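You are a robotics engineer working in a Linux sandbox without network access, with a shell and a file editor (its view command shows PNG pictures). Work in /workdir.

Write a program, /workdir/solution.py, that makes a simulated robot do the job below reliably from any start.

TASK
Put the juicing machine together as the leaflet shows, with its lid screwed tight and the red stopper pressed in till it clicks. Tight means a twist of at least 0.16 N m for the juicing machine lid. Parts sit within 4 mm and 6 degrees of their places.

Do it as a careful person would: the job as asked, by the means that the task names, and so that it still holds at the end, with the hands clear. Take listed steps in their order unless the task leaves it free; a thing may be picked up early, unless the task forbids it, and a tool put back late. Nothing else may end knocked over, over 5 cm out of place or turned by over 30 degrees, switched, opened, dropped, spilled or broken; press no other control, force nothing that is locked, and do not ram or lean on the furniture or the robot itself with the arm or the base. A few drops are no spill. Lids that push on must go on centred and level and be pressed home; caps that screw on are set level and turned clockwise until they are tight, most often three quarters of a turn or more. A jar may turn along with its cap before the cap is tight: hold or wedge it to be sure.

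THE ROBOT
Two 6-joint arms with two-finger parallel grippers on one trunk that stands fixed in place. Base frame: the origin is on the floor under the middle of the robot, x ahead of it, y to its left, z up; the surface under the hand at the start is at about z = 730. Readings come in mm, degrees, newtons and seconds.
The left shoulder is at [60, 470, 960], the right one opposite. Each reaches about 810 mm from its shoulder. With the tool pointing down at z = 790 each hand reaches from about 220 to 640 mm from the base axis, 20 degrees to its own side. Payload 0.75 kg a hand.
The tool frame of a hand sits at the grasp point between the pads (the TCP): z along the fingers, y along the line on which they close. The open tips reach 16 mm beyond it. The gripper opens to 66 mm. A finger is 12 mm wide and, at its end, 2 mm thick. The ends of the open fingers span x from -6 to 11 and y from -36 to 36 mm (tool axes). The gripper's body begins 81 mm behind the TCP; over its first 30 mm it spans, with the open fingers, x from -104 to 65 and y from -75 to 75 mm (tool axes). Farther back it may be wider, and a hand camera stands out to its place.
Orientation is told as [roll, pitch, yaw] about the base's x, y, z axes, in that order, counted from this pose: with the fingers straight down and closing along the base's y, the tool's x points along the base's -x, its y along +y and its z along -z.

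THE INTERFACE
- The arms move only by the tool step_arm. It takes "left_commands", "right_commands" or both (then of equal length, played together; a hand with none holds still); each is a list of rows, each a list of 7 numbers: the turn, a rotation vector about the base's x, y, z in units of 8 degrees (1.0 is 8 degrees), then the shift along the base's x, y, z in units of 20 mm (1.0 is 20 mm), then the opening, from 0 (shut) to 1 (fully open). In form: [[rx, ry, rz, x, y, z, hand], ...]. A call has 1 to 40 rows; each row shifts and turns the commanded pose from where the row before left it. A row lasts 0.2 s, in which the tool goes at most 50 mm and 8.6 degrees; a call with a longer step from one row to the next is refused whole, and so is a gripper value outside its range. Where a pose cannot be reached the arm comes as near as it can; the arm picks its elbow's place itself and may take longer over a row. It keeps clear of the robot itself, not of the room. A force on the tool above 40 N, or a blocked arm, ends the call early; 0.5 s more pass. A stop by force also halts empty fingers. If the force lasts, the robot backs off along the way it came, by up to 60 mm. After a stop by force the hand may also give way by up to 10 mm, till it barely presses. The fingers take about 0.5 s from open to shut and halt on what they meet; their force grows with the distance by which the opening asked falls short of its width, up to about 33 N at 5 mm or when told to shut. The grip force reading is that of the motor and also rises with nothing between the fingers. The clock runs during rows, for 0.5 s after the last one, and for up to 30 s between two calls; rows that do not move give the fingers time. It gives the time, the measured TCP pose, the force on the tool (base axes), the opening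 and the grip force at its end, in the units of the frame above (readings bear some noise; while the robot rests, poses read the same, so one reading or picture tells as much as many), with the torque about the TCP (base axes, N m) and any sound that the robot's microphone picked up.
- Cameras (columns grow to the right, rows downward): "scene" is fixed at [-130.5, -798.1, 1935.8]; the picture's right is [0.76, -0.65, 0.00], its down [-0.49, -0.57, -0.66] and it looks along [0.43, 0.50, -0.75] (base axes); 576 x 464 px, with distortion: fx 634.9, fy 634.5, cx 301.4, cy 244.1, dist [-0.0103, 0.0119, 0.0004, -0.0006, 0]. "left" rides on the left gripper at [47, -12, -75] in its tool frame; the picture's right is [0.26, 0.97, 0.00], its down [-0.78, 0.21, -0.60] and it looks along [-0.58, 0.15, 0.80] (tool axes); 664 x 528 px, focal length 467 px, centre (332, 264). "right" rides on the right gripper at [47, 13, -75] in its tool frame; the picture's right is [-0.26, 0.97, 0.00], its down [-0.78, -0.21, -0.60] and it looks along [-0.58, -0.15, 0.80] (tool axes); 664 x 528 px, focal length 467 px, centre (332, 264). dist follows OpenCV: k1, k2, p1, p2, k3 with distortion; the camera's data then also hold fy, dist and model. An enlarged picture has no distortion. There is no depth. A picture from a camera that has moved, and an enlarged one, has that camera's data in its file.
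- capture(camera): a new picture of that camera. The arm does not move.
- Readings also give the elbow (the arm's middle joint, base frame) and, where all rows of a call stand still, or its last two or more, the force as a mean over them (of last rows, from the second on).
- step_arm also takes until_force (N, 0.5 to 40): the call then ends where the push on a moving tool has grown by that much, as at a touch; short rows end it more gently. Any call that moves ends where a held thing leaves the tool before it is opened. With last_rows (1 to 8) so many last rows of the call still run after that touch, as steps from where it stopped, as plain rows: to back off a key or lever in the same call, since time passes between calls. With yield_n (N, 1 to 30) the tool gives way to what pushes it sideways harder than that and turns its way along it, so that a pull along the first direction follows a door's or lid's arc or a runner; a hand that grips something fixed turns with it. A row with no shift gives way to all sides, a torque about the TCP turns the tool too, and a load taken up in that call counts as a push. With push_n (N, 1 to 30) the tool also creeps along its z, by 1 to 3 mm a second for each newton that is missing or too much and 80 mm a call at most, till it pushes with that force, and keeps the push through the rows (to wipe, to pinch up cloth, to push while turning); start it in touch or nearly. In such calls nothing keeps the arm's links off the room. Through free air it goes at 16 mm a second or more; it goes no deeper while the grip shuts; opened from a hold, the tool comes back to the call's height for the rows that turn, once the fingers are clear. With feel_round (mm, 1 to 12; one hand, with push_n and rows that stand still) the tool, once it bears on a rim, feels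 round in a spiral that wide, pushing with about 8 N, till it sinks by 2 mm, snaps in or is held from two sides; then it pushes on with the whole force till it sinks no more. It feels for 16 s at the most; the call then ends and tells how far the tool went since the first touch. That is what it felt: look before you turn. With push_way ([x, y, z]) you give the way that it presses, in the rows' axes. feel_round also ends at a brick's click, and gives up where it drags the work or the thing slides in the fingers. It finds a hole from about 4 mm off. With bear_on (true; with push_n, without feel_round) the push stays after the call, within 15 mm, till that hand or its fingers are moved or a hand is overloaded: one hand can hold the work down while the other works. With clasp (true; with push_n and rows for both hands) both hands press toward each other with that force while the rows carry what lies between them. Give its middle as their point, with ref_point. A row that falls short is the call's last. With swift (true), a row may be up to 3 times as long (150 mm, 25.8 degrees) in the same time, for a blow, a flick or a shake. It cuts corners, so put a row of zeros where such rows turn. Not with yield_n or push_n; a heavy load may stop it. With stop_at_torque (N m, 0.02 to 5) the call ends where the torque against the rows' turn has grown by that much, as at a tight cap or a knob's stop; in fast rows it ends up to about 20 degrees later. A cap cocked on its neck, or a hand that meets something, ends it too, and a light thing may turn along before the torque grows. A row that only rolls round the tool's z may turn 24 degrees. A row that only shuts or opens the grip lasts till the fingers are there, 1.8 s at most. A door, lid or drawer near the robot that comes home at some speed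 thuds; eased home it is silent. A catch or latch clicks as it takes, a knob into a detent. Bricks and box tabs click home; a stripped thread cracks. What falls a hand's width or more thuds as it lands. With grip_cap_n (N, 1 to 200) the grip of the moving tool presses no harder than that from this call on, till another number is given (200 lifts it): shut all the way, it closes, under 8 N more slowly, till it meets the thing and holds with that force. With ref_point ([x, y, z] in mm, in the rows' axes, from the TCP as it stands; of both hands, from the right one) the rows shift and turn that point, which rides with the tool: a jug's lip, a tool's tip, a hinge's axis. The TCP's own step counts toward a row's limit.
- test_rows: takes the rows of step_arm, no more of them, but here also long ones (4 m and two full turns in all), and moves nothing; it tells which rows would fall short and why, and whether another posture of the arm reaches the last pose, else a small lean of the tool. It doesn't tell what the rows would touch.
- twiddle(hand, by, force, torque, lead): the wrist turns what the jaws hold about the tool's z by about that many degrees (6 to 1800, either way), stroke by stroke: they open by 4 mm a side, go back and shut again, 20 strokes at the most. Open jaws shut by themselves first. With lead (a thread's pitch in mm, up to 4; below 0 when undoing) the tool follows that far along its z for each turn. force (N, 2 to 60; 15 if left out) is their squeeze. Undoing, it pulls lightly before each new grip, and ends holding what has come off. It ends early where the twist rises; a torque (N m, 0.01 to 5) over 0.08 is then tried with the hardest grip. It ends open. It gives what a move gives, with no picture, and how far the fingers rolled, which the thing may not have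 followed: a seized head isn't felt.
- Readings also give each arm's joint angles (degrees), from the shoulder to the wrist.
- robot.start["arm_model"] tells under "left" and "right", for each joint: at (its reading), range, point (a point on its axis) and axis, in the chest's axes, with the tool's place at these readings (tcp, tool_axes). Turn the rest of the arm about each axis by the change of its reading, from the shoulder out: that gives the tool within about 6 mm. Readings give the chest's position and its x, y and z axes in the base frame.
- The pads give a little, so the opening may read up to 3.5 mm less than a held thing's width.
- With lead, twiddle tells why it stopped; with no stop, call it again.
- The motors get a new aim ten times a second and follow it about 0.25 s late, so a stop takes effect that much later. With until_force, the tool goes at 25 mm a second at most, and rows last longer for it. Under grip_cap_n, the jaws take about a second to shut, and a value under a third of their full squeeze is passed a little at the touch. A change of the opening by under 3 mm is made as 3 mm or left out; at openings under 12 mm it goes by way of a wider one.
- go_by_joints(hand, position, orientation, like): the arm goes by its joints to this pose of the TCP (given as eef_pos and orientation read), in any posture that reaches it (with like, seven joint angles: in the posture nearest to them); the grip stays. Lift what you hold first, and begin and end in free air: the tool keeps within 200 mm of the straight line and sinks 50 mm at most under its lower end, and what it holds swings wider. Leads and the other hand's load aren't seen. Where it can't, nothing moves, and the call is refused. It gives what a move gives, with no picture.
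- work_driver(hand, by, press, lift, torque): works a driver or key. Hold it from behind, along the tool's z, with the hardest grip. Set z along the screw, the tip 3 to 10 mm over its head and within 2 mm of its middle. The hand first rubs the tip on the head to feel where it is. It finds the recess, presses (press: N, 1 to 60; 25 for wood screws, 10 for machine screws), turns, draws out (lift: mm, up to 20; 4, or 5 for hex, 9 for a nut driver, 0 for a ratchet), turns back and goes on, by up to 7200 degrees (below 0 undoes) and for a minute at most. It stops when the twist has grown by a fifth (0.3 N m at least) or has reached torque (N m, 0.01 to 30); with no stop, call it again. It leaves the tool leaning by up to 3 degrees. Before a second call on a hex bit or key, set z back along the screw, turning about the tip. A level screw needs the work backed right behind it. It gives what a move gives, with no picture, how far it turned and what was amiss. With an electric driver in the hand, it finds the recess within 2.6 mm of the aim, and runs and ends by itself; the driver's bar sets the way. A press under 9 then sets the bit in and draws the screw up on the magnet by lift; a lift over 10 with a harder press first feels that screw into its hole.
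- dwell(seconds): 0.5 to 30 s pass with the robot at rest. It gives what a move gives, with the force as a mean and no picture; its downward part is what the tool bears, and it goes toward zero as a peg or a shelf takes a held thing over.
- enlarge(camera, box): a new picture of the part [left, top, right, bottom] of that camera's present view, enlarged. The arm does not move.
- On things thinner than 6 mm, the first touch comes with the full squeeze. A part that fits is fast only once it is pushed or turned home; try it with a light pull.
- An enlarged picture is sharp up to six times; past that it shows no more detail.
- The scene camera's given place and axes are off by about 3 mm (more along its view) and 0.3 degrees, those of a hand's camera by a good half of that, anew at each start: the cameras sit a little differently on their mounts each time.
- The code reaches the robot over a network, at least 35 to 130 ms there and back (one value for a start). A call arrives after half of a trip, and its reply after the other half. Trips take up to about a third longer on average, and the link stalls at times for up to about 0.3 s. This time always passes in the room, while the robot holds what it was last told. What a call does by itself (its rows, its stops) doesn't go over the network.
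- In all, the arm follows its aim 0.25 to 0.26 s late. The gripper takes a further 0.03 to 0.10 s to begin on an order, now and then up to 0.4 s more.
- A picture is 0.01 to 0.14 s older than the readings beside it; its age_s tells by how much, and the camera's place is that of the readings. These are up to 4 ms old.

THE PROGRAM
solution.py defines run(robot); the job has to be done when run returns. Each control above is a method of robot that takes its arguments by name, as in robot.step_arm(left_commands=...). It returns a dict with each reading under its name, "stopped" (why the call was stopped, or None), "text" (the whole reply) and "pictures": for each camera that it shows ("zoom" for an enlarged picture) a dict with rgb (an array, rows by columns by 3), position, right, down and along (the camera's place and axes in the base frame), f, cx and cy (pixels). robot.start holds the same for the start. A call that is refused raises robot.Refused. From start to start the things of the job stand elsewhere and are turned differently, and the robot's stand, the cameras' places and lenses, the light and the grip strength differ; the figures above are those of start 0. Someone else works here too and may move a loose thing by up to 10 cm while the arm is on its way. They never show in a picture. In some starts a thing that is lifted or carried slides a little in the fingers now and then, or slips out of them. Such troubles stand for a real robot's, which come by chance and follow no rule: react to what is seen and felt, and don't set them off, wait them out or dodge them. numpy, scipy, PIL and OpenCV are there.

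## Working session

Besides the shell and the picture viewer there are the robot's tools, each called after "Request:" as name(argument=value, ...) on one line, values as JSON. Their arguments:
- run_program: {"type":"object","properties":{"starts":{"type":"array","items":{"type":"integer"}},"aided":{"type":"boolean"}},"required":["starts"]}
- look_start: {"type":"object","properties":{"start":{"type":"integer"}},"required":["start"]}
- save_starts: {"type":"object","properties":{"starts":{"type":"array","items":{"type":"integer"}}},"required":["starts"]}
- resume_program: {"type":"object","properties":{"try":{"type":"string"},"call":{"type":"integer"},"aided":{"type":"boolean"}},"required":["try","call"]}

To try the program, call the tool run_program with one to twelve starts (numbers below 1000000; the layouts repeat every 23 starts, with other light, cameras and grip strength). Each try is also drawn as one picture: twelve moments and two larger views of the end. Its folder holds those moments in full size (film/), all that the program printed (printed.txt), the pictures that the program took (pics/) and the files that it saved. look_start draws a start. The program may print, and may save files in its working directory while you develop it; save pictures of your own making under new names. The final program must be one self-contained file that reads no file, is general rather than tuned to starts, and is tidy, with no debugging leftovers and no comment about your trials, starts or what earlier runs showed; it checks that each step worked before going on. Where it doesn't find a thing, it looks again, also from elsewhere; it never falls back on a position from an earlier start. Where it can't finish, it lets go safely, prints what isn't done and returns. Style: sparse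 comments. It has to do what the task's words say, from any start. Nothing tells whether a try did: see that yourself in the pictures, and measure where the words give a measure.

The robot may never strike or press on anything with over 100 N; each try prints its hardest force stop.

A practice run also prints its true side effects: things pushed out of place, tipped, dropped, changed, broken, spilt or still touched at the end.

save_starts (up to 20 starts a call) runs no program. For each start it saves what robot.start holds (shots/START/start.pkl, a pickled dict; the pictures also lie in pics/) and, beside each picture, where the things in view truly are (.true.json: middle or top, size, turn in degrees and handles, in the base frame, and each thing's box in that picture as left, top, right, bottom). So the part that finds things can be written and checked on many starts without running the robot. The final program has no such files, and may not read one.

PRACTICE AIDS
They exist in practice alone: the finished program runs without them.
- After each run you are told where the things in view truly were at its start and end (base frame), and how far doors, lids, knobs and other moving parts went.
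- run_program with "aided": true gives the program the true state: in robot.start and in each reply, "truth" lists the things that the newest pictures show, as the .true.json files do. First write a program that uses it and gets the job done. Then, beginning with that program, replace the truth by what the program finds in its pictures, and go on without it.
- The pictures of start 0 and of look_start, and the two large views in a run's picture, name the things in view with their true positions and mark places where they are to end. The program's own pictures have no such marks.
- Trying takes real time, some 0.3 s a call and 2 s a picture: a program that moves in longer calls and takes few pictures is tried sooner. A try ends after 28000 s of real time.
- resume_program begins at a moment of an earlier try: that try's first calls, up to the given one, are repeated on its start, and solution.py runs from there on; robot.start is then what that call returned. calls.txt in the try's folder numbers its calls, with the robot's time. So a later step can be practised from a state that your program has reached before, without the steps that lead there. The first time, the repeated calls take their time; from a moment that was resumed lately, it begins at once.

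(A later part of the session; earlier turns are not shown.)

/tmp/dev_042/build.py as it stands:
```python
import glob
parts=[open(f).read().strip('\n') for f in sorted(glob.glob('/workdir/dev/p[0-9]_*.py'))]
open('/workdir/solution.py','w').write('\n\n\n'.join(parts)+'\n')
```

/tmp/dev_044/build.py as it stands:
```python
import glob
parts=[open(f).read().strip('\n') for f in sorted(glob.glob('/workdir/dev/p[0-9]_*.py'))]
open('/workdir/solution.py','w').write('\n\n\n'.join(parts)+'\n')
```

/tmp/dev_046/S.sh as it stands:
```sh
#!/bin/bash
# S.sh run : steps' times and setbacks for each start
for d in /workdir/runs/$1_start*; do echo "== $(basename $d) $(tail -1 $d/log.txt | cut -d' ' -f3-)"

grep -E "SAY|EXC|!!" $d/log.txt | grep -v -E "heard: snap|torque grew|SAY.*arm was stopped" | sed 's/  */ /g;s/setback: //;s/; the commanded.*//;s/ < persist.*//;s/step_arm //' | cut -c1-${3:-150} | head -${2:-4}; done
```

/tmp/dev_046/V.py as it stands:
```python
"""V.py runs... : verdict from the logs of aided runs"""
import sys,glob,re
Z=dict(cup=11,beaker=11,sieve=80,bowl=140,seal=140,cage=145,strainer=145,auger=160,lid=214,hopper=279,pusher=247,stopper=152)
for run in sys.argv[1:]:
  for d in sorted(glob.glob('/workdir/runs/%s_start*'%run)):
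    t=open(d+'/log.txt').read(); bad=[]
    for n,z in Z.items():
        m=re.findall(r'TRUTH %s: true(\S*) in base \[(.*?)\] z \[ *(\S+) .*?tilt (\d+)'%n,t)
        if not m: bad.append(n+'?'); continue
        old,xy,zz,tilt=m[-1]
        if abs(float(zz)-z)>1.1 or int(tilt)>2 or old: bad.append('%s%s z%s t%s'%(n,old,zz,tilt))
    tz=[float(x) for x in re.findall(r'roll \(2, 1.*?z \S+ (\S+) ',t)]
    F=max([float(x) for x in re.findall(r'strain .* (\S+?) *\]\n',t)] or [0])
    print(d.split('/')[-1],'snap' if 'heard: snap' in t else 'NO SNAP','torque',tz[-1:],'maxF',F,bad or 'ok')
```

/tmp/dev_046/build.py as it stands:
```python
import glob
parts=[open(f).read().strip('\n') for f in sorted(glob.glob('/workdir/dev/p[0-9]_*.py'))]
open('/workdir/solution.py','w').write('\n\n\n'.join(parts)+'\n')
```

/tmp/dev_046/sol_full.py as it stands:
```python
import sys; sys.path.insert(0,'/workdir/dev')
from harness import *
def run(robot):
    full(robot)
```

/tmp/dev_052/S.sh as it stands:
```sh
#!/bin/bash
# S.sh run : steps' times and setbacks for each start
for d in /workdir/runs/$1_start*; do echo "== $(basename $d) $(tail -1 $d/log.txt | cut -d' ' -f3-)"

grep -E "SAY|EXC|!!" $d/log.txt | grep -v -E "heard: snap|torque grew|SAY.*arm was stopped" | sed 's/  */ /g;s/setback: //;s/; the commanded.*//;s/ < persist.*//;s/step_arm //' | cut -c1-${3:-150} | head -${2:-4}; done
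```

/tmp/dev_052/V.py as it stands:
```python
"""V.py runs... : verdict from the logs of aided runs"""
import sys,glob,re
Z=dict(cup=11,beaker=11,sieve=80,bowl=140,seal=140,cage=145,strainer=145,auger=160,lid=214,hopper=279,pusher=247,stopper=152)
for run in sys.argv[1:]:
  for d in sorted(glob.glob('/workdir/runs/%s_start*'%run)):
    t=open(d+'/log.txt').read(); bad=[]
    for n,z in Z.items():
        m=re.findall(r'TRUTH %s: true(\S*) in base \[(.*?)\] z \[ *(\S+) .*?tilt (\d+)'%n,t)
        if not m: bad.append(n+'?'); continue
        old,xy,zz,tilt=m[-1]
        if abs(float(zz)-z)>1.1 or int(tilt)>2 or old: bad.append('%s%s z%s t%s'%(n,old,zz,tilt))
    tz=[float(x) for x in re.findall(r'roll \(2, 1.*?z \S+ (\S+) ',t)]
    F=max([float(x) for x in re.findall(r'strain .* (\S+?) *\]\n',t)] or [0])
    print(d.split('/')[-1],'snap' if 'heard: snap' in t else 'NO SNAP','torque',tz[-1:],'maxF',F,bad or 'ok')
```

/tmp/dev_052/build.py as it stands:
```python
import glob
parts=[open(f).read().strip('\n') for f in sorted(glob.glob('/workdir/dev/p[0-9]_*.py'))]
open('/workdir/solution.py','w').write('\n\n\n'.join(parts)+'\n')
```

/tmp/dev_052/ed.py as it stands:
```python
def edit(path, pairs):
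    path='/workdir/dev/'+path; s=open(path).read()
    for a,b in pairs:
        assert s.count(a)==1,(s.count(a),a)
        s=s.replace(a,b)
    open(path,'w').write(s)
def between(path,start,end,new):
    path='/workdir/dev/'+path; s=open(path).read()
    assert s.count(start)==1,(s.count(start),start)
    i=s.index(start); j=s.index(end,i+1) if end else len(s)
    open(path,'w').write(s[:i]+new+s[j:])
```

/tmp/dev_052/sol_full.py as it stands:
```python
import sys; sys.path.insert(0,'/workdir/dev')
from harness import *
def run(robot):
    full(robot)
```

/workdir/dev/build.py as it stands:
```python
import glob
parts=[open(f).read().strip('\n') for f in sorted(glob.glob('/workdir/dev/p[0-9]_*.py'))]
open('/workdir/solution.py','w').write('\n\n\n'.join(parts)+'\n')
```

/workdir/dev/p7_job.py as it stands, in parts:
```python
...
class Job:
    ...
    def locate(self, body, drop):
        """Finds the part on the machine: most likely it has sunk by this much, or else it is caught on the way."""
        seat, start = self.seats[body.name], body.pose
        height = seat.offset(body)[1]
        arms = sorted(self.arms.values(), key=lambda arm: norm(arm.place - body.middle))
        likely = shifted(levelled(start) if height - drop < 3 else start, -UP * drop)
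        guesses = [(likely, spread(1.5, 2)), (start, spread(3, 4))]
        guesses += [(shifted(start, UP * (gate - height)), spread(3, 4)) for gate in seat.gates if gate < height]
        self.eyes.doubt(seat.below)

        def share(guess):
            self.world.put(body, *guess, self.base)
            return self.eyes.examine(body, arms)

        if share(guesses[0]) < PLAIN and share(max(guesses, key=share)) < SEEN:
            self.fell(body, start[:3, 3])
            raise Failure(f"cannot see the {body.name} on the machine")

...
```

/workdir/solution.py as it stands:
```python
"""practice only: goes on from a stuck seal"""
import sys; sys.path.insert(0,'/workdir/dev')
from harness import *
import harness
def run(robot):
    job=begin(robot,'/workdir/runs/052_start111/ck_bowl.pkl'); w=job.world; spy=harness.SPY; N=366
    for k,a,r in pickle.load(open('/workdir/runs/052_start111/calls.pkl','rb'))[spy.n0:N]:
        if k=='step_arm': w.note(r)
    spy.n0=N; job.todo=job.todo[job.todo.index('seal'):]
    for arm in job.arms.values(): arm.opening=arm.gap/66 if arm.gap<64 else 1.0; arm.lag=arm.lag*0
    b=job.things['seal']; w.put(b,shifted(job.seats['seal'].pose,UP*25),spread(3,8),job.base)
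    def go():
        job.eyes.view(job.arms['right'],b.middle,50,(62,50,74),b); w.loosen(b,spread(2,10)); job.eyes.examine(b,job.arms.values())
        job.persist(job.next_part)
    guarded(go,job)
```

```bash
cd /workdir; python3 dev/build.py; grep -v "look " runs/054_start111/log.txt | sed 's/  */ /g' | cut -c1-170 | head -70
```

```text
 385 #367 jaws 66.0 -> 65.7 0.1
 388 #372 free seal 0.79 in base [0.6 1.2] z 163.7 off 1.0 z 23.7 tilt 14.0 | true in base [1.6 0. ] z [161. 191.] tilt 14 yaw 152
 388 #372 INSTALL seal
 388 #372 PRESS seal
 388 #372 WATCH left seal
 394 #378 free seal 0.82 in base [-0.5 0.2] z 166.4 off 2.2 z 26.4 tilt 14.2 | true in base [1.6 0. ] z [161. 191.] tilt 14 yaw 152
 396 #379 jaws 28 -> 27.9 0.1
 400 #383 reach right [ 0.2 -0.6 -0.9] [-0.3 -0.2 0.1]
 402 #384 strain -3.0 z 212.4 [-0.7 -0.1] [0.6 1.1 2.2]
 403 #385 strain -4.5 z 210.5 [-0.5 0.6] [-0.1 0.7 1. ]
 404 #386 strain -6.0 z 204.9 [-0.5 1.3] [-3. -5.3 2. ]
 405 #387 strain -7.5 z 196.4 [-0.8 2.4] [0.5 0.2 1.6]
 406 #388 strain -9.0 z 189.2 [-0.4 3. ] [-0.3 0.2 14.4]
 407 #389 strain -10.5 z 188.9 [-0.3 3.2] [-1.4 -1.1 19.3]
 408 #390 strain -12.0 z 178.6 [-1.7 4.6] [ 2.1 0.5 11.1]
 410 #391 strain -13.5 z 175.7 [-2.1 4.3] [-1.1 -1.9 23.7]
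 413 #393 LOCATE seal
 413 #396 free seal 0.71 in base [-0.4 0.1] z 140.6 off 0.5 z 0.6 tilt 0.8 | true in base [1.6 0. ] z [140. 159.] tilt 0 yaw 160
 413 #396 PRESS seal
 413 #396 WATCH left seal
 416 #401 free seal 0.79 in base [-0.4 0.1] z 140.4 off 0.5 z 0.4 tilt 0.7 | true in base [1.6 0. ] z [140. 159.] tilt 0 yaw 160
 418 #402 jaws 28 -> 27.9 0.0
 419 #403 reach right [-0. 0.9 -0.2] [-0.3 0.2 0.1]
 421 #404 strain -3.0 z 180.6 [0.7 2.3] [-3. -4.7 -1.2]
 422 #405 strain -4.5 z 177.4 [0.6 2.6] [-1.6 -1.6 0.9]
 423 #406 strain -6.0 z 175.3 [0.3 1.9] [-0.8 -2.1 7.6]
 424 #407 strain -7.5 z 175.2 [0.1 1.7] [ 0.9 0.5 14.8]
 425 #408 strain -9.0 z 175.2 [-0. 1.6] [-1.3 -0.9 17.3]
 426 #409 strain -10.5 z 175.1 [-0. 1.7] [-1.1 -1.9 18.4]
 428 #410 strain -12.0 z 175.1 [-0. 1.7] [-2.6 -3.7 21.3]
 429 #411 strain -13.5 z 175.1 [0.1 1.8] [-4.9 -6.7 20.5]
 430 #412 strain -15.0 z 175.1 [-0.1 1.6] [-4.8 -8.9 23.6]
 433 #414 LOCATE seal
 433 #417 free seal 0.82 in base [-0.4 0.2] z 140.2 off 0.5 z 0.2 tilt 0.5 | true in base [1.6 0. ] z [140. 159.] tilt 0 yaw 160
 433 #417 TRUTH seal: true in base [1.6 0. ] z [140. 159.] tilt 0 yaw 160;
 433 #417 CHECKPOINT seal
 433 #417 CHECKPOINT end
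 433 #417 cpu 5 mem 192
```

```bash
cd /workdir/dev; python3 - <<'E'
from ed import *
edit('p7_job.py',[('share(max(guesses, key=share)) < SEEN:','share(max(guesses, key=share)) < 0.3:')])
E
cd ..; rm -rf /tmp/dev_055; cp -r dev /tmp/dev_055; cp dev/sol_full.py solution.py
```

```text
(no output)
```

Request:
run_program(starts=[106,111,120,121,122,123,124,125,126,127], aided=true)

```text
start 106: the program ran to its end; ended at 914 s after 815 calls; force stops 0; side effects: none; picture: runs/055_start106/film.png
truly, at the start (base frame, mm): juicing machine base middle [522.0, 4.0, 823.0], turned -94.0 degrees; pulp cup middle [419.0, -436.0, 782.0], turned 9.0 degrees; juice beaker middle [470.0, -215.0, 782.0], turned -90.0 degrees; froth sieve middle [385.0, -315.0, 750.0], turned -90.0 degrees; juicing bowl middle [569.0, 381.0, 777.0], turned -90.0 degrees; shaft seal middle [266.0, -210.0, 740.0], turned -93.0 degrees; wiper cage middle [595.0, -240.0, 766.0], turned -90.0 degrees; strainer basket middle [552.0, -430.0, 772.0], turned -90.0 degrees; juicing auger middle [473.0, 225.0, 775.0], turned -90.0 degrees; feed hopper middle [598.0, 225.0, 757.0], turned -90.0 degrees; food pusher middle [378.0, 263.0, 780.0], turned 124.0 degrees; juicing machine lid middle [403.0, 388.0, 775.0], turned -90.0 degrees; spout stopper middle [340.0, -393.0, 746.0], turned -49.0 degrees; juicing machine fittings tray middle [495.0, -315.0, 734.0], turned -90.0 degrees; juicing machine parts tray middle [495.0, 315.0, 734.0], turned -90.0 degrees
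truly, at the end (base frame, mm): juicing machine base middle [334.0, -33.0, 823.0], turned -99.0 degrees; pulp cup middle [281.0, 47.0, 789.0], turned -148.0 degrees; juice beaker middle [260.0, -93.0, 788.0], turned -110.0 degrees; froth sieve middle [260.0, -91.0, 825.0], turned -86.0 degrees; juicing bowl middle [355.0, -35.0, 912.0], turned -101.0 degrees; feed hopper middle [373.0, -39.0, 1031.0], turned 158.0 degrees; food pusher middle [374.0, -39.0, 1022.0], turned 177.0 degrees; juicing machine lid middle [373.0, -40.0, 985.0], turned 34.0 degrees; spout stopper middle [272.0, -83.0, 898.0], turned -112.0 degrees; juicing machine parts tray middle [495.0, 315.0, 734.0], turned -90.0 degrees; juicing machine fittings tray middle [495.0, -315.0, 734.0], turned -90.0 degrees

start 111: the program ran to its end; ended at 836 s after 770 calls; force stops 0; side effects: none; picture: runs/055_start111/film.png
truly, at the start (base frame, mm): juicing machine base middle [451.0, 10.0, 823.0], turned -90.0 degrees; pulp cup middle [484.0, -429.0, 782.0], turned -89.0 degrees; juice beaker middle [479.0, -229.0, 782.0], turned -89.0 degrees; froth sieve middle [396.0, -331.0, 750.0], turned -89.0 degrees; juicing bowl middle [569.0, 380.0, 777.0], turned -90.0 degrees; shaft seal middle [264.0, -312.0, 740.0], turned -36.0 degrees; wiper cage middle [605.0, -251.0, 766.0], turned -89.0 degrees; strainer basket middle [608.0, -401.0, 772.0], turned -89.0 degrees; juicing auger middle [424.0, 253.0, 775.0], turned -101.0 degrees; feed hopper middle [598.0, 225.0, 757.0], turned -90.0 degrees; food pusher middle [247.0, 243.0, 775.0], turned 29.0 degrees; juicing machine lid middle [403.0, 388.0, 775.0], turned -90.0 degrees; spout stopper middle [373.0, -411.0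, 746.0], turned -173.0 degrees; juicing machine parts tray middle [495.0, 315.0, 734.0], turned -90.0 degrees
truly, at the end (base frame, mm): juicing machine base middle [328.0, -40.0, 823.0], turned -91.0 degrees; pulp cup middle [267.0, 32.0, 789.0], turned -48.0 degrees; juice beaker middle [261.0, -109.0, 788.0], turned -88.0 degrees; froth sieve middle [261.0, -108.0, 825.0], turned 129.0 degrees; juicing bowl middle [349.0, -40.0, 912.0], turned -93.0 degrees; feed hopper middle [368.0, -41.0, 1031.0], turned -136.0 degrees; food pusher middle [368.0, -41.0, 1022.0], turned 134.0 degrees; juicing machine lid middle [368.0, -41.0, 985.0], turned 72.0 degrees; spout stopper middle [274.0, -98.0, 898.0], turned -175.0 degrees; juicing machine parts tray middle [495.0, 315.0, 734.0], turned -90.0 degrees

start 120: the program ran to its end; ended at 111 s after 53 calls; force stops 0; side effects: none; picture: runs/055_start120/film.png
truly, at the start (base frame, mm): juicing machine base middle [503.0, 58.0, 823.0], turned -90.0 degrees; pulp cup middle [520.0, -365.0, 782.0], turned -90.0 degrees; juice beaker middle [520.0, -165.0, 782.0], turned -90.0 degrees; froth sieve middle [401.0, -317.0, 750.0], turned -71.0 degrees; juicing bowl middle [618.0, 463.0, 777.0], turned -96.0 degrees; shaft seal middle [544.0, -287.0, 744.0], turned -76.0 degrees; wiper cage middle [645.0, -190.0, 766.0], turned -90.0 degrees; strainer basket middle [645.0, -340.0, 772.0], turned -90.0 degrees; juicing auger middle [506.0, 318.0, 775.0], turned -96.0 degrees; feed hopper middle [631.0, 305.0, 757.0], turned -96.0 degrees; food pusher middle [406.0, 349.0, 780.0], turned -96.0 degrees; juicing machine lid middle [454.0, 488.0, 775.0], turned -96.0 degrees; spout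 stopper middle [302.0, -183.0, 741.0], turned 169.0 degrees; juicing machine fittings tray middle [545.0, -265.0, 734.0], turned -90.0 degrees
truly, at the end (base frame, mm): juicing machine base middle [503.0, 58.0, 823.0], turned -90.0 degrees; pulp cup middle [520.0, -365.0, 782.0], turned -90.0 degrees; juice beaker middle [520.0, -165.0, 782.0], turned -90.0 degrees; froth sieve middle [401.0, -317.0, 750.0], turned -71.0 degrees; juicing bowl middle [618.0, 463.0, 777.0], turned -96.0 degrees; shaft seal middle [343.0, -39.0, 739.0], turned 53.0 degrees; wiper cage middle [645.0, -190.0, 766.0], turned -90.0 degrees; strainer basket middle [645.0, -340.0, 772.0], turned -90.0 degrees; juicing auger middle [506.0, 318.0, 775.0], turned -96.0 degrees; feed hopper middle [631.0, 305.0, 757.0], turned -96.0 degrees; food pusher middle [406.0, 349.0, 780.0], turned -96.0 degrees; juicing machine lid middle [454.0, 488.0, 775.0], turned -96.0 degrees; spout stopper middle [302.0, -183.0, 741.0], turned 169.0 degrees; juicing machine parts tray middle [538.0, 405.0, 734.0], turned -96.0 degrees; juicing machine fittings tray middle [545.0, -265.0, 734.0], turned -90.0 degrees
gave up ['cup', 'beaker', 'sieve', 'bowl', 'seal', 'cage', 'strainer', 'auger', 'lid', 'hopper', 'pusher', 'stopper']

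start 121: the program ran to its end; ended at 918 s after 823 calls; force stops 0; side effects: none; picture: runs/055_start121/film.png
truly, at the start (base frame, mm): juicing machine base middle [521.0, -64.0, 823.0], turned -88.0 degrees; pulp cup middle [481.0, -474.0, 782.0], turned -90.0 degrees; juice beaker middle [480.0, -274.0, 782.0], turned -90.0 degrees; froth sieve middle [276.0, -512.0, 745.0], turned 80.0 degrees; juicing bowl middle [567.0, 355.0, 777.0], turned -93.0 degrees; shaft seal middle [228.0, -327.0, 740.0], turned -78.0 degrees; wiper cage middle [605.0, -298.0, 766.0], turned -90.0 degrees; strainer basket middle [633.0, -469.0, 772.0], turned 145.0 degrees; juicing auger middle [463.0, 205.0, 775.0], turned -93.0 degrees; feed hopper middle [588.0, 198.0, 757.0], turned -93.0 degrees; food pusher middle [361.0, 230.0, 780.0], turned -93.0 degrees; juicing machine lid middle [402.0, 371.0, 775.0], turned -93.0 degrees; spout stopper middle [376.0, -449.0, 746.0], turned -78.0 degrees; juicing machine fittings tray middle [505.0, -374.0, 734.0], turned -90.0 degrees; juicing machine parts tray middle [490.0, 293.0, 734.0], turned -93.0 degrees
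truly, at the end (base frame, mm): juicing machine base middle [317.0, -40.0, 823.0], turned -92.0 degrees; pulp cup middle [255.0, 35.0, 789.0], turned 15.0 degrees; juice beaker middle [250.0, -108.0, 788.0], turned -156.0 degrees; froth sieve middle [251.0, -108.0, 826.0], turned -25.0 degrees; juicing bowl middle [337.0, -40.0, 912.0], turned -95.0 degrees; feed hopper middle [357.0, -41.0, 1031.0], turned -127.0 degrees; food pusher middle [357.0, -41.0, 1022.0], turned -172.0 degrees; juicing machine lid middle [356.0, -42.0, 985.0], turned -128.0 degrees; spout stopper middle [261.0, -97.0, 898.0], turned -169.0 degrees; juicing machine parts tray middle [490.0, 293.0, 734.0], turned -93.0 degrees

start 122: the program ran to its end; ended at 990 s after 852 calls; force stops 0; side effects: none; picture: runs/055_start122/film.png
truly, at the start (base frame, mm): juicing machine base middle [507.0, 45.0, 823.0], turned -88.0 degrees; pulp cup middle [518.0, -380.0, 782.0], turned -94.0 degrees; juice beaker middle [531.0, -181.0, 782.0], turned -94.0 degrees; froth sieve middle [300.0, -164.0, 745.0], turned -30.0 degrees; juicing bowl middle [614.0, 420.0, 777.0], turned -94.0 degrees; shaft seal middle [448.0, -180.0, 744.0], turned 92.0 degrees; wiper cage middle [654.0, -214.0, 766.0], turned -94.0 degrees; strainer basket middle [645.0, -363.0, 772.0], turned -94.0 degrees; juicing auger middle [507.0, 272.0, 775.0], turned -94.0 degrees; feed hopper middle [632.0, 263.0, 757.0], turned -94.0 degrees; food pusher middle [414.0, 312.0, 780.0], turned -11.0 degrees; juicing machine lid middle [449.0, 439.0, 775.0], turned -94.0 degrees; spout stopper middle [423.0, -415.0, 746.0], turned 22.0 degrees; juicing machine fittings tray middle [550.0, -282.0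, 734.0], turned -94.0 degrees
truly, at the end (base frame, mm): juicing machine base middle [332.0, 46.0, 823.0], turned -94.0 degrees; pulp cup middle [273.0, 121.0, 789.0], turned 118.0 degrees; juice beaker middle [263.0, -21.0, 788.0], turned -147.0 degrees; froth sieve middle [263.0, -21.0, 825.0], turned -180.0 degrees; juicing bowl middle [352.0, 45.0, 912.0], turned -97.0 degrees; feed hopper middle [371.0, 42.0, 1031.0], turned -161.0 degrees; food pusher middle [371.0, 41.0, 1022.0], turned -123.0 degrees; juicing machine lid middle [371.0, 43.0, 985.0], turned -56.0 degrees; spout stopper middle [274.0, -9.0, 898.0], turned -154.0 degrees

start 123: the program ran to its end; ended at 922 s after 815 calls; force stops 0; side effects: none; picture: runs/055_start123/film.png
truly, at the start (base frame, mm): juicing machine base middle [486.0, -56.0, 823.0], turned -87.0 degrees; pulp cup middle [491.0, -472.0, 782.0], turned -87.0 degrees; juice beaker middle [480.0, -272.0, 782.0], turned -87.0 degrees; froth sieve middle [401.0, -377.0, 750.0], turned -87.0 degrees; juicing bowl middle [569.0, 330.0, 777.0], turned -90.0 degrees; shaft seal middle [379.0, -268.0, 744.0], turned -87.0 degrees; wiper cage middle [606.0, -290.0, 766.0], turned -87.0 degrees; strainer basket middle [615.0, -440.0, 772.0], turned -87.0 degrees; juicing auger middle [473.0, 175.0, 775.0], turned -90.0 degrees; feed hopper middle [598.0, 175.0, 757.0], turned -90.0 degrees; food pusher middle [349.0, 202.0, 780.0], turned -119.0 degrees; juicing machine lid middle [403.0, 338.0, 775.0], turned -90.0 degrees; spout stopper middle [267.0, -266.0, 741.0], turned 88.0 degrees; juicing machine fittings tray middle [511.0, -371.0, 734.0], turned -87.0 degrees; juicing machine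 parts tray middle [495.0, 265.0, 734.0], turned -90.0 degrees
truly, at the end (base frame, mm): juicing machine base middle [333.0, -43.0, 823.0], turned -94.0 degrees; pulp cup middle [274.0, 35.0, 789.0], turned 135.0 degrees; juice beaker middle [263.0, -109.0, 788.0], turned -49.0 degrees; froth sieve middle [264.0, -107.0, 825.0], turned -138.0 degrees; juicing bowl middle [353.0, -43.0, 912.0], turned -96.0 degrees; feed hopper middle [372.0, -45.0, 1031.0], turned -127.0 degrees; food pusher middle [372.0, -46.0, 1022.0], turned -49.0 degrees; juicing machine lid middle [372.0, -46.0, 985.0], turned -171.0 degrees; spout stopper middle [275.0, -98.0, 898.0], turned 156.0 degrees; juicing machine parts tray middle [495.0, 265.0, 734.0], turned -90.0 degrees

start 124: the program ran to its end; ended at 945 s after 863 calls; force stops 0; side effects: none; picture: runs/055_start124/film.png
truly, at the start (base frame, mm): juicing machine base middle [460.0, -40.0, 823.0], turned -88.0 degrees; pulp cup middle [478.0, -476.0, 782.0], turned -92.0 degrees; juice beaker middle [483.0, -277.0, 782.0], turned -92.0 degrees; froth sieve middle [396.0, -374.0, 750.0], turned -92.0 degrees; juicing bowl middle [558.0, 369.0, 777.0], turned -88.0 degrees; shaft seal middle [270.0, -305.0, 740.0], turned -28.0 degrees; wiper cage middle [608.0, -305.0, 766.0], turned -92.0 degrees; strainer basket middle [617.0, -498.0, 772.0], turned 20.0 degrees; juicing auger middle [468.0, 210.0, 775.0], turned -88.0 degrees; feed hopper middle [593.0, 214.0, 757.0], turned -88.0 degrees; food pusher middle [364.0, 226.0, 780.0], turned -88.0 degrees; juicing machine lid middle [392.0, 370.0, 775.0], turned -88.0 degrees; spout stopper middle [479.0, -348.0, 746.0], turned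 -13.0 degrees; juicing machine parts tray middle [487.0, 301.0, 734.0], turned -88.0 degrees; juicing machine fittings tray middle [506.0, -377.0, 734.0], turned -92.0 degrees
truly, at the end (base frame, mm): juicing machine base middle [328.0, -39.0, 823.0], turned -92.0 degrees; pulp cup middle [265.0, 35.0, 789.0], turned -170.0 degrees; juice beaker middle [261.0, -108.0, 788.0], turned -133.0 degrees; froth sieve middle [261.0, -107.0, 825.0], turned -57.0 degrees; juicing bowl middle [349.0, -38.0, 912.0], turned -94.0 degrees; feed hopper middle [368.0, -39.0, 1031.0], turned -121.0 degrees; food pusher middle [367.0, -39.0, 1022.0], turned 133.0 degrees; juicing machine lid middle [367.0, -40.0, 985.0], turned -127.0 degrees; spout stopper middle [273.0, -96.0, 898.0], turned -180.0 degrees; juicing machine parts tray middle [487.0, 301.0, 734.0], turned -88.0 degrees

start 125: the program ran to its end; ended at 944 s after 831 calls; force stops 0; side effects: none; picture: runs/055_start125/film.png
truly, at the start (base frame, mm): juicing machine base middle [474.0, -50.0, 823.0], turned -83.0 degrees; pulp cup middle [489.0, -471.0, 782.0], turned -92.0 degrees; juice beaker middle [494.0, -271.0, 782.0], turned -92.0 degrees; froth sieve middle [407.0, -369.0, 750.0], turned -92.0 degrees; juicing bowl middle [569.0, 330.0, 777.0], turned -90.0 degrees; shaft seal middle [286.0, -245.0, 740.0], turned 23.0 degrees; wiper cage middle [619.0, -299.0, 766.0], turned -92.0 degrees; strainer basket middle [615.0, -449.0, 772.0], turned -92.0 degrees; juicing auger middle [476.0, 195.0, 775.0], turned -166.0 degrees; feed hopper middle [598.0, 175.0, 757.0], turned -90.0 degrees; food pusher middle [351.0, 179.0, 780.0], turned -78.0 degrees; juicing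 machine lid middle [403.0, 338.0, 775.0], turned -90.0 degrees; spout stopper middle [276.0, -322.0, 741.0], turned 6.0 degrees; juicing machine fittings tray middle [517.0, -372.0, 734.0], turned -92.0 degrees
truly, at the end (base frame, mm): juicing machine base middle [332.0, -37.0, 823.0], turned -95.0 degrees; pulp cup middle [275.0, 42.0, 789.0], turned 132.0 degrees; juice beaker middle [263.0, -102.0, 788.0], turned 131.0 degrees; froth sieve middle [263.0, -101.0, 825.0], turned 83.0 degrees; juicing bowl middle [354.0, -38.0, 912.0], turned -97.0 degrees; feed hopper middle [373.0, -41.0, 1031.0], turned -90.0 degrees; food pusher middle [372.0, -41.0, 1022.0], turned 58.0 degrees; juicing machine lid middle [372.0, -41.0, 985.0], turned -113.0 degrees; spout stopper middle [274.0, -91.0, 898.0], turned -99.0 degrees; juicing machine parts tray middle [495.0, 265.0, 734.0], turned -90.0 degrees

start 126: the program ran to its end; ended at 1031 s after 958 calls; force stops 0; side effects: none; picture: runs/055_start126/film.png
truly, at the start (base frame, mm): juicing machine base middle [508.0, 33.0, 823.0], turned -90.0 degrees; pulp cup middle [435.0, -379.0, 782.0], turned -100.0 degrees; juice beaker middle [520.0, -165.0, 782.0], turned -90.0 degrees; froth sieve middle [435.0, -265.0, 750.0], turned -90.0 degrees; juicing bowl middle [619.0, 430.0, 777.0], turned -90.0 degrees; shaft seal middle [420.0, -155.0, 744.0], turned -90.0 degrees; wiper cage middle [645.0, -190.0, 766.0], turned -90.0 degrees; strainer basket middle [647.0, -380.0, 772.0], turned -28.0 degrees; juicing auger middle [523.0, 275.0, 775.0], turned -90.0 degrees; feed hopper middle [648.0, 275.0, 757.0], turned -90.0 degrees; food pusher middle [257.0, 220.0, 775.0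], turned -54.0 degrees; juicing machine lid middle [453.0, 438.0, 775.0], turned -90.0 degrees; spout stopper middle [260.0, -190.0, 741.0], turned -121.0 degrees; juicing machine fittings tray middle [545.0, -265.0, 734.0], turned -90.0 degrees
truly, at the end (base frame, mm): juicing machine base middle [340.0, 45.0, 823.0], turned -92.0 degrees; pulp cup middle [279.0, 120.0, 789.0], turned -172.0 degrees; juice beaker middle [273.0, -23.0, 788.0], turned 159.0 degrees; froth sieve middle [274.0, -22.0, 825.0], turned -16.0 degrees; juicing bowl middle [361.0, 46.0, 912.0], turned -94.0 degrees; feed hopper middle [380.0, 45.0, 1031.0], turned 167.0 degrees; food pusher middle [380.0, 44.0, 1022.0], turned -102.0 degrees; juicing machine lid middle [379.0, 44.0, 985.0], turned -154.0 degrees; spout stopper middle [285.0, -12.0, 898.0], turned -178.0 degrees

start 127: the program ran to its end; ended at 1189 s after 1032 calls; force stops 0; side effects: none; picture: runs/055_start127/film.png
truly, at the start (base frame, mm): juicing machine base middle [523.0, 51.0, 823.0], turned -88.0 degrees; pulp cup middle [543.0, -376.0, 782.0], turned -87.0 degrees; juice beaker middle [531.0, -176.0, 782.0], turned -87.0 degrees; froth sieve middle [452.0, -281.0, 750.0], turned -87.0 degrees; juicing bowl middle [613.0, 450.0, 777.0], turned -93.0 degrees; shaft seal middle [271.0, -120.0, 740.0], turned -14.0 degrees; wiper cage middle [658.0, -194.0, 766.0], turned -87.0 degrees; strainer basket middle [666.0, -343.0, 772.0], turned -87.0 degrees; juicing auger middle [510.0, 299.0, 775.0], turned -93.0 degrees; feed hopper middle [635.0, 293.0, 757.0], turned -93.0 degrees; food pusher middle [408.0, 324.0, 780.0], turned -93.0 degrees; juicing machine lid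 middle [448.0, 465.0, 775.0], turned -93.0 degrees; spout stopper middle [413.0, -192.0, 746.0], turned 136.0 degrees; juicing machine fittings tray middle [562.0, -274.0, 734.0], turned -87.0 degrees; juicing machine parts tray middle [536.0, 388.0, 734.0], turned -93.0 degrees
truly, at the end (base frame, mm): juicing machine base middle [334.0, 41.0, 823.0], turned -93.0 degrees; pulp cup middle [274.0, 117.0, 789.0], turned -32.0 degrees; juice beaker middle [265.0, -28.0, 788.0], turned -135.0 degrees; froth sieve middle [265.0, -29.0, 825.0], turned 57.0 degrees; juicing bowl middle [355.0, 41.0, 912.0], turned -96.0 degrees; feed hopper middle [374.0, 39.0, 1031.0], turned 162.0 degrees; food pusher middle [373.0, 39.0, 1022.0], turned 163.0 degrees; juicing machine lid middle [374.0, 39.0, 985.0], turned -7.0 degrees; spout stopper middle [277.0, -14.0, 898.0], turned -169.0 degrees
```

```bash
cd /workdir; python3 dev/build.py; bash dev/S.sh 055 6 130; python3 dev/V.py 055; echo; grep -v "look " runs/055_start120/log.txt | sed 's/  */ /g' | cut -c1-170 | head -50
```

```text
== 055_start106 #815 cpu 99 mem 330
== 055_start111 #770 cpu 95 mem 346
== 055_start120 #53 cpu 44 mem 346
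 68 #36 !! stopped in row 33 (right hand): the held thing left the tool
 77 #42 SAY no way to hold the seal move:580 < make_room:567 < place_base:558 < install:711 < next_part:776 < attempt:765
 84 #45 SAY no way to hold the seal move:580 < make_room:567 < place_base:558 < install:711 < next_part:776 < attempt:765
 84 #47 SAY no way to hold the seal move:580 < make_room:567 < place_base:558 < install:711 < next_part:776 < attempt:765
 84 #49 SAY no way to hold the seal move:580 < make_room:567 < place_base:558 < install:711 < next_part:776 < attempt:765
 84 #51 SAY no way to hold the seal move:580 < make_room:567 < place_base:558 < install:711 < next_part:776 < attempt:765
== 055_start121 #823 cpu 99 mem 344
 826 #750 SAY the stopper is not where it was approach:280 < pick:291 < bring:650 < install:714 < next_part:776 < attempt:765
== 055_start122 #852 cpu 100 mem 347
== 055_start123 #815 cpu 94 mem 330
== 055_start124 #863 cpu 99 mem 345
 388 #359 SAY the seal is not seated install:719 < next_part:776 < attempt:765
== 055_start125 #831 cpu 102 mem 335
 210 #174 SAY the sieve is not where it was approach:284 < pick:291 < bring:650 < install:714 < next_part:776 < attempt:765
== 055_start126 cpu 107 mem 351
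== 055_start127 cpu 116 mem 348
 219 #157 SAY the right hand meets something reach:218 < lower:361 < bring:651 < install:714 < next_part:776 < attempt:765
 289 #213 SAY the cup is not seated install:719 < next_part:776 < attempt:765
 301 #228 SAY lost hold or sight of the cup check_hold:313 < pick:298 < bring:650 < install:714 < next_part:776 < attempt:765
 840 #724 SAY the lid is not where it was approach:280 < pick:291 < bring:650 < install:714 < next_part:776 < attempt:765
055_start106 snap torque [0.41] maxF 28.9 ok
055_start111 snap torque [0.5] maxF 24.2 ok
055_start120 NO SNAP torque [] maxF 0 ['cup?', 'beaker?', 'sieve?', 'bowl?', 'seal?', 'cage?', 'strainer?', 'auger?', 'lid?', 'hopper?', 'pusher?', 'stopper?']
055_start121 snap torque [0.58] maxF 32.1 ok
055_start122 snap torque [0.51] maxF 27.2 ok
055_start123 snap torque [0.59] maxF 25.4 ok
055_start124 snap torque [0.5] maxF 26.4 ok
055_start125 snap torque [0.41] maxF 26.7 ok
055_start126 snap torque [0.56] maxF 28.6 ok
055_start127 snap torque [0.45] maxF 28.9 ok

 0 #0 SURVEY
 6 #7 SCAN left
 16 #13 SCAN right
 28 #19 INSTALL cup
 28 #19 INSPECT right seal
 42 #21 refind seal True [ 543. -284.4 735. ] tilt 0 | true [544.0, -287.0, 744.0] 0
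 42 #21 MOVE seal right
 42 #21 choose seal cost 5.0 z at pick [ 0.04 -0.13 -0.99]
 45 #22 PICK right seal
 45 #22 APPROACH right seal
 50 #25 free seal 0.72 in base [ 0.7 -345.2] z 5.2 | true in base [ 3.5 -345. ] z [ 5. 24.] tilt 0 yaw 14
 52 #26 jaws 52 -> 52.1 0.0
 53 #27 reach right [ 1.3 -0.3 2. ] [-0.3 -0.2 -0.1]
 53 #29 free seal 0.68 in base [ 0.5 -345.2] z 5.1 | true in base [ 3.5 -345. ] z [ 5. 24.] tilt 0 yaw 14
 56 #31 reach right [0.2 0. 1.2] [ 0.4 -0.3 -0. ]
 58 #32 jaws 0 -> 35.9 4.4
 60 #35 held seal 0.54 in base [ 1.3 -344.6] z 31.9 F [ 0.4 0.7 -2.1] | true in base [ 4.5 -344. ] z [33. 52.] tilt 0 yaw 15
 60 #35 SET_ASIDE right
 68 #36 !! step_arm stopped in row 33 (right hand): the held thing left the tool; the commanded pose is now the measured one []
 68 #36 SAY setback: the right arm was stopped in row 33 (right hand): the held thing left the tool; the commanded pose is now the measured one check:237 < travel:232 < s
 69 #37 DROPPED right
 69 #37 RELEASE right
 70 #38 jaws 52 -> 52.1 0.0
 72 #39 INSTALL cup
 72 #39 MAKE_ROOM
 72 #39 INSPECT left seal
 77 #42 refind seal True [342.7 -36.4 748.9] tilt 178 | true [343.0, -39.0, 739.0] 180
 77 #42 MOVE seal left
 77 #42 choose seal cost inf z at pick [-0.47 0.56 -0.68] put [0.46 0.54 0.71] [280. 309. 738.]
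 77 #42 choose seal cost inf z at pick [-0.47 0.56 -0.68]
 77 #42 choose seal cost inf z at pick [-0.47 0.56 -0.68] put [0.46 0.54 0.71] [ 280. -321. 738.]
 77 #42 choose seal cost inf z at pick [-0.47 0.56 -0.68]
 77 #42 SAY setback: no way to hold the seal move:580 < make_room:567 < place_base:558 < install:711 < next_part:776 < attempt:765
 77 #42 INSTALL cup
 77 #42 MAKE_ROOM
 77 #42 INSPECT left seal
 84 #45 refind seal True [342.6 -35. 749.7] tilt 179 | true [343.0, -39.0, 739.0] 180
 84 #45 refind stopper False [ 283.3 -177.9 740.8] tilt 90 | true [302.0, -183.0, 741.0] 90
 84 #45 MOVE seal left
 84 #45 choose seal cost inf z at pick [ 0.36 -0.62 -0.69] put [-0.39 -0.59 0.71] [289. 322. 738.]
 84 #45 choose seal cost inf z at pick [ 0.36 -0.62 -0.69]
 84 #45 choose seal cost inf z at pick [ 0.36 -0.62 -0.69] put [-0.39 -0.59 0.71] [ 289. -308. 738.]
 84 #45 choose seal cost inf z at pick [ 0.36 -0.62 -0.69]
 84 #45 SAY setback: no way to hold the seal move:580 < make_room:567 < place_base:558 < install:711 < next_part:776 < attempt:765
 84 #45 INSTALL cup
 84 #45 MAKE_ROOM
 84 #45 INSPECT left seal
 84 #47 refind seal True [342.6 -34.7 749.8] tilt 178 | true [343.0, -39.0, 739.0] 180
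 84 #47 refind stopper False [ 283.3 -177.9 740.8] tilt 90 | true [302.0, -183.0, 741.0] 90
 84 #47 MOVE seal left
```

```bash
cd /workdir; ls; ls dev; wc -l dev/p*.py solution.py; ls runs | tail -15
```

```text
dev
mont.py
pics
runs
shots
solution.py
start0
C.py
L.sh
R.py
S.sh
V.py
__pycache__
build.py
c1.py
c2.py
c3.py
c4.py
c5.py
c6.py
c7.py
c8.py
c9.py
d1.py
d2.py
d3.py
d4.py
d5.py
devlib.py
dry.py
dryall.sh
e1.py
e2.py
e3.py
e4.py
ed.py
f0.py
f1.py
f2.py
f3.py
f4.py
g1.py
g2.py
g3.py
harness.py
l1.py
old_p7.txt
p1_geometry.py
p2_shapes.py
p3_vision.py
p4_world.py
p5_motion.py
p6_find.py
p7_job.py
replay.py
resid.sh
s1.py
sol_full.py
t1.py
t2.py
t3.py
t4.py
x0.py
   254 dev/p1_geometry.py
    98 dev/p2_shapes.py
   172 dev/p3_vision.py
   272 dev/p4_world.py
   258 dev/p5_motion.py
   149 dev/p6_find.py
   810 dev/p7_job.py
  2025 solution.py
  4038 total
052_start117
052_start118
052_start119
053_start111
054_start111
055_start106
055_start111
055_start120
055_start121
055_start122
055_start123
055_start124
055_start125
055_start126
055_start127
```

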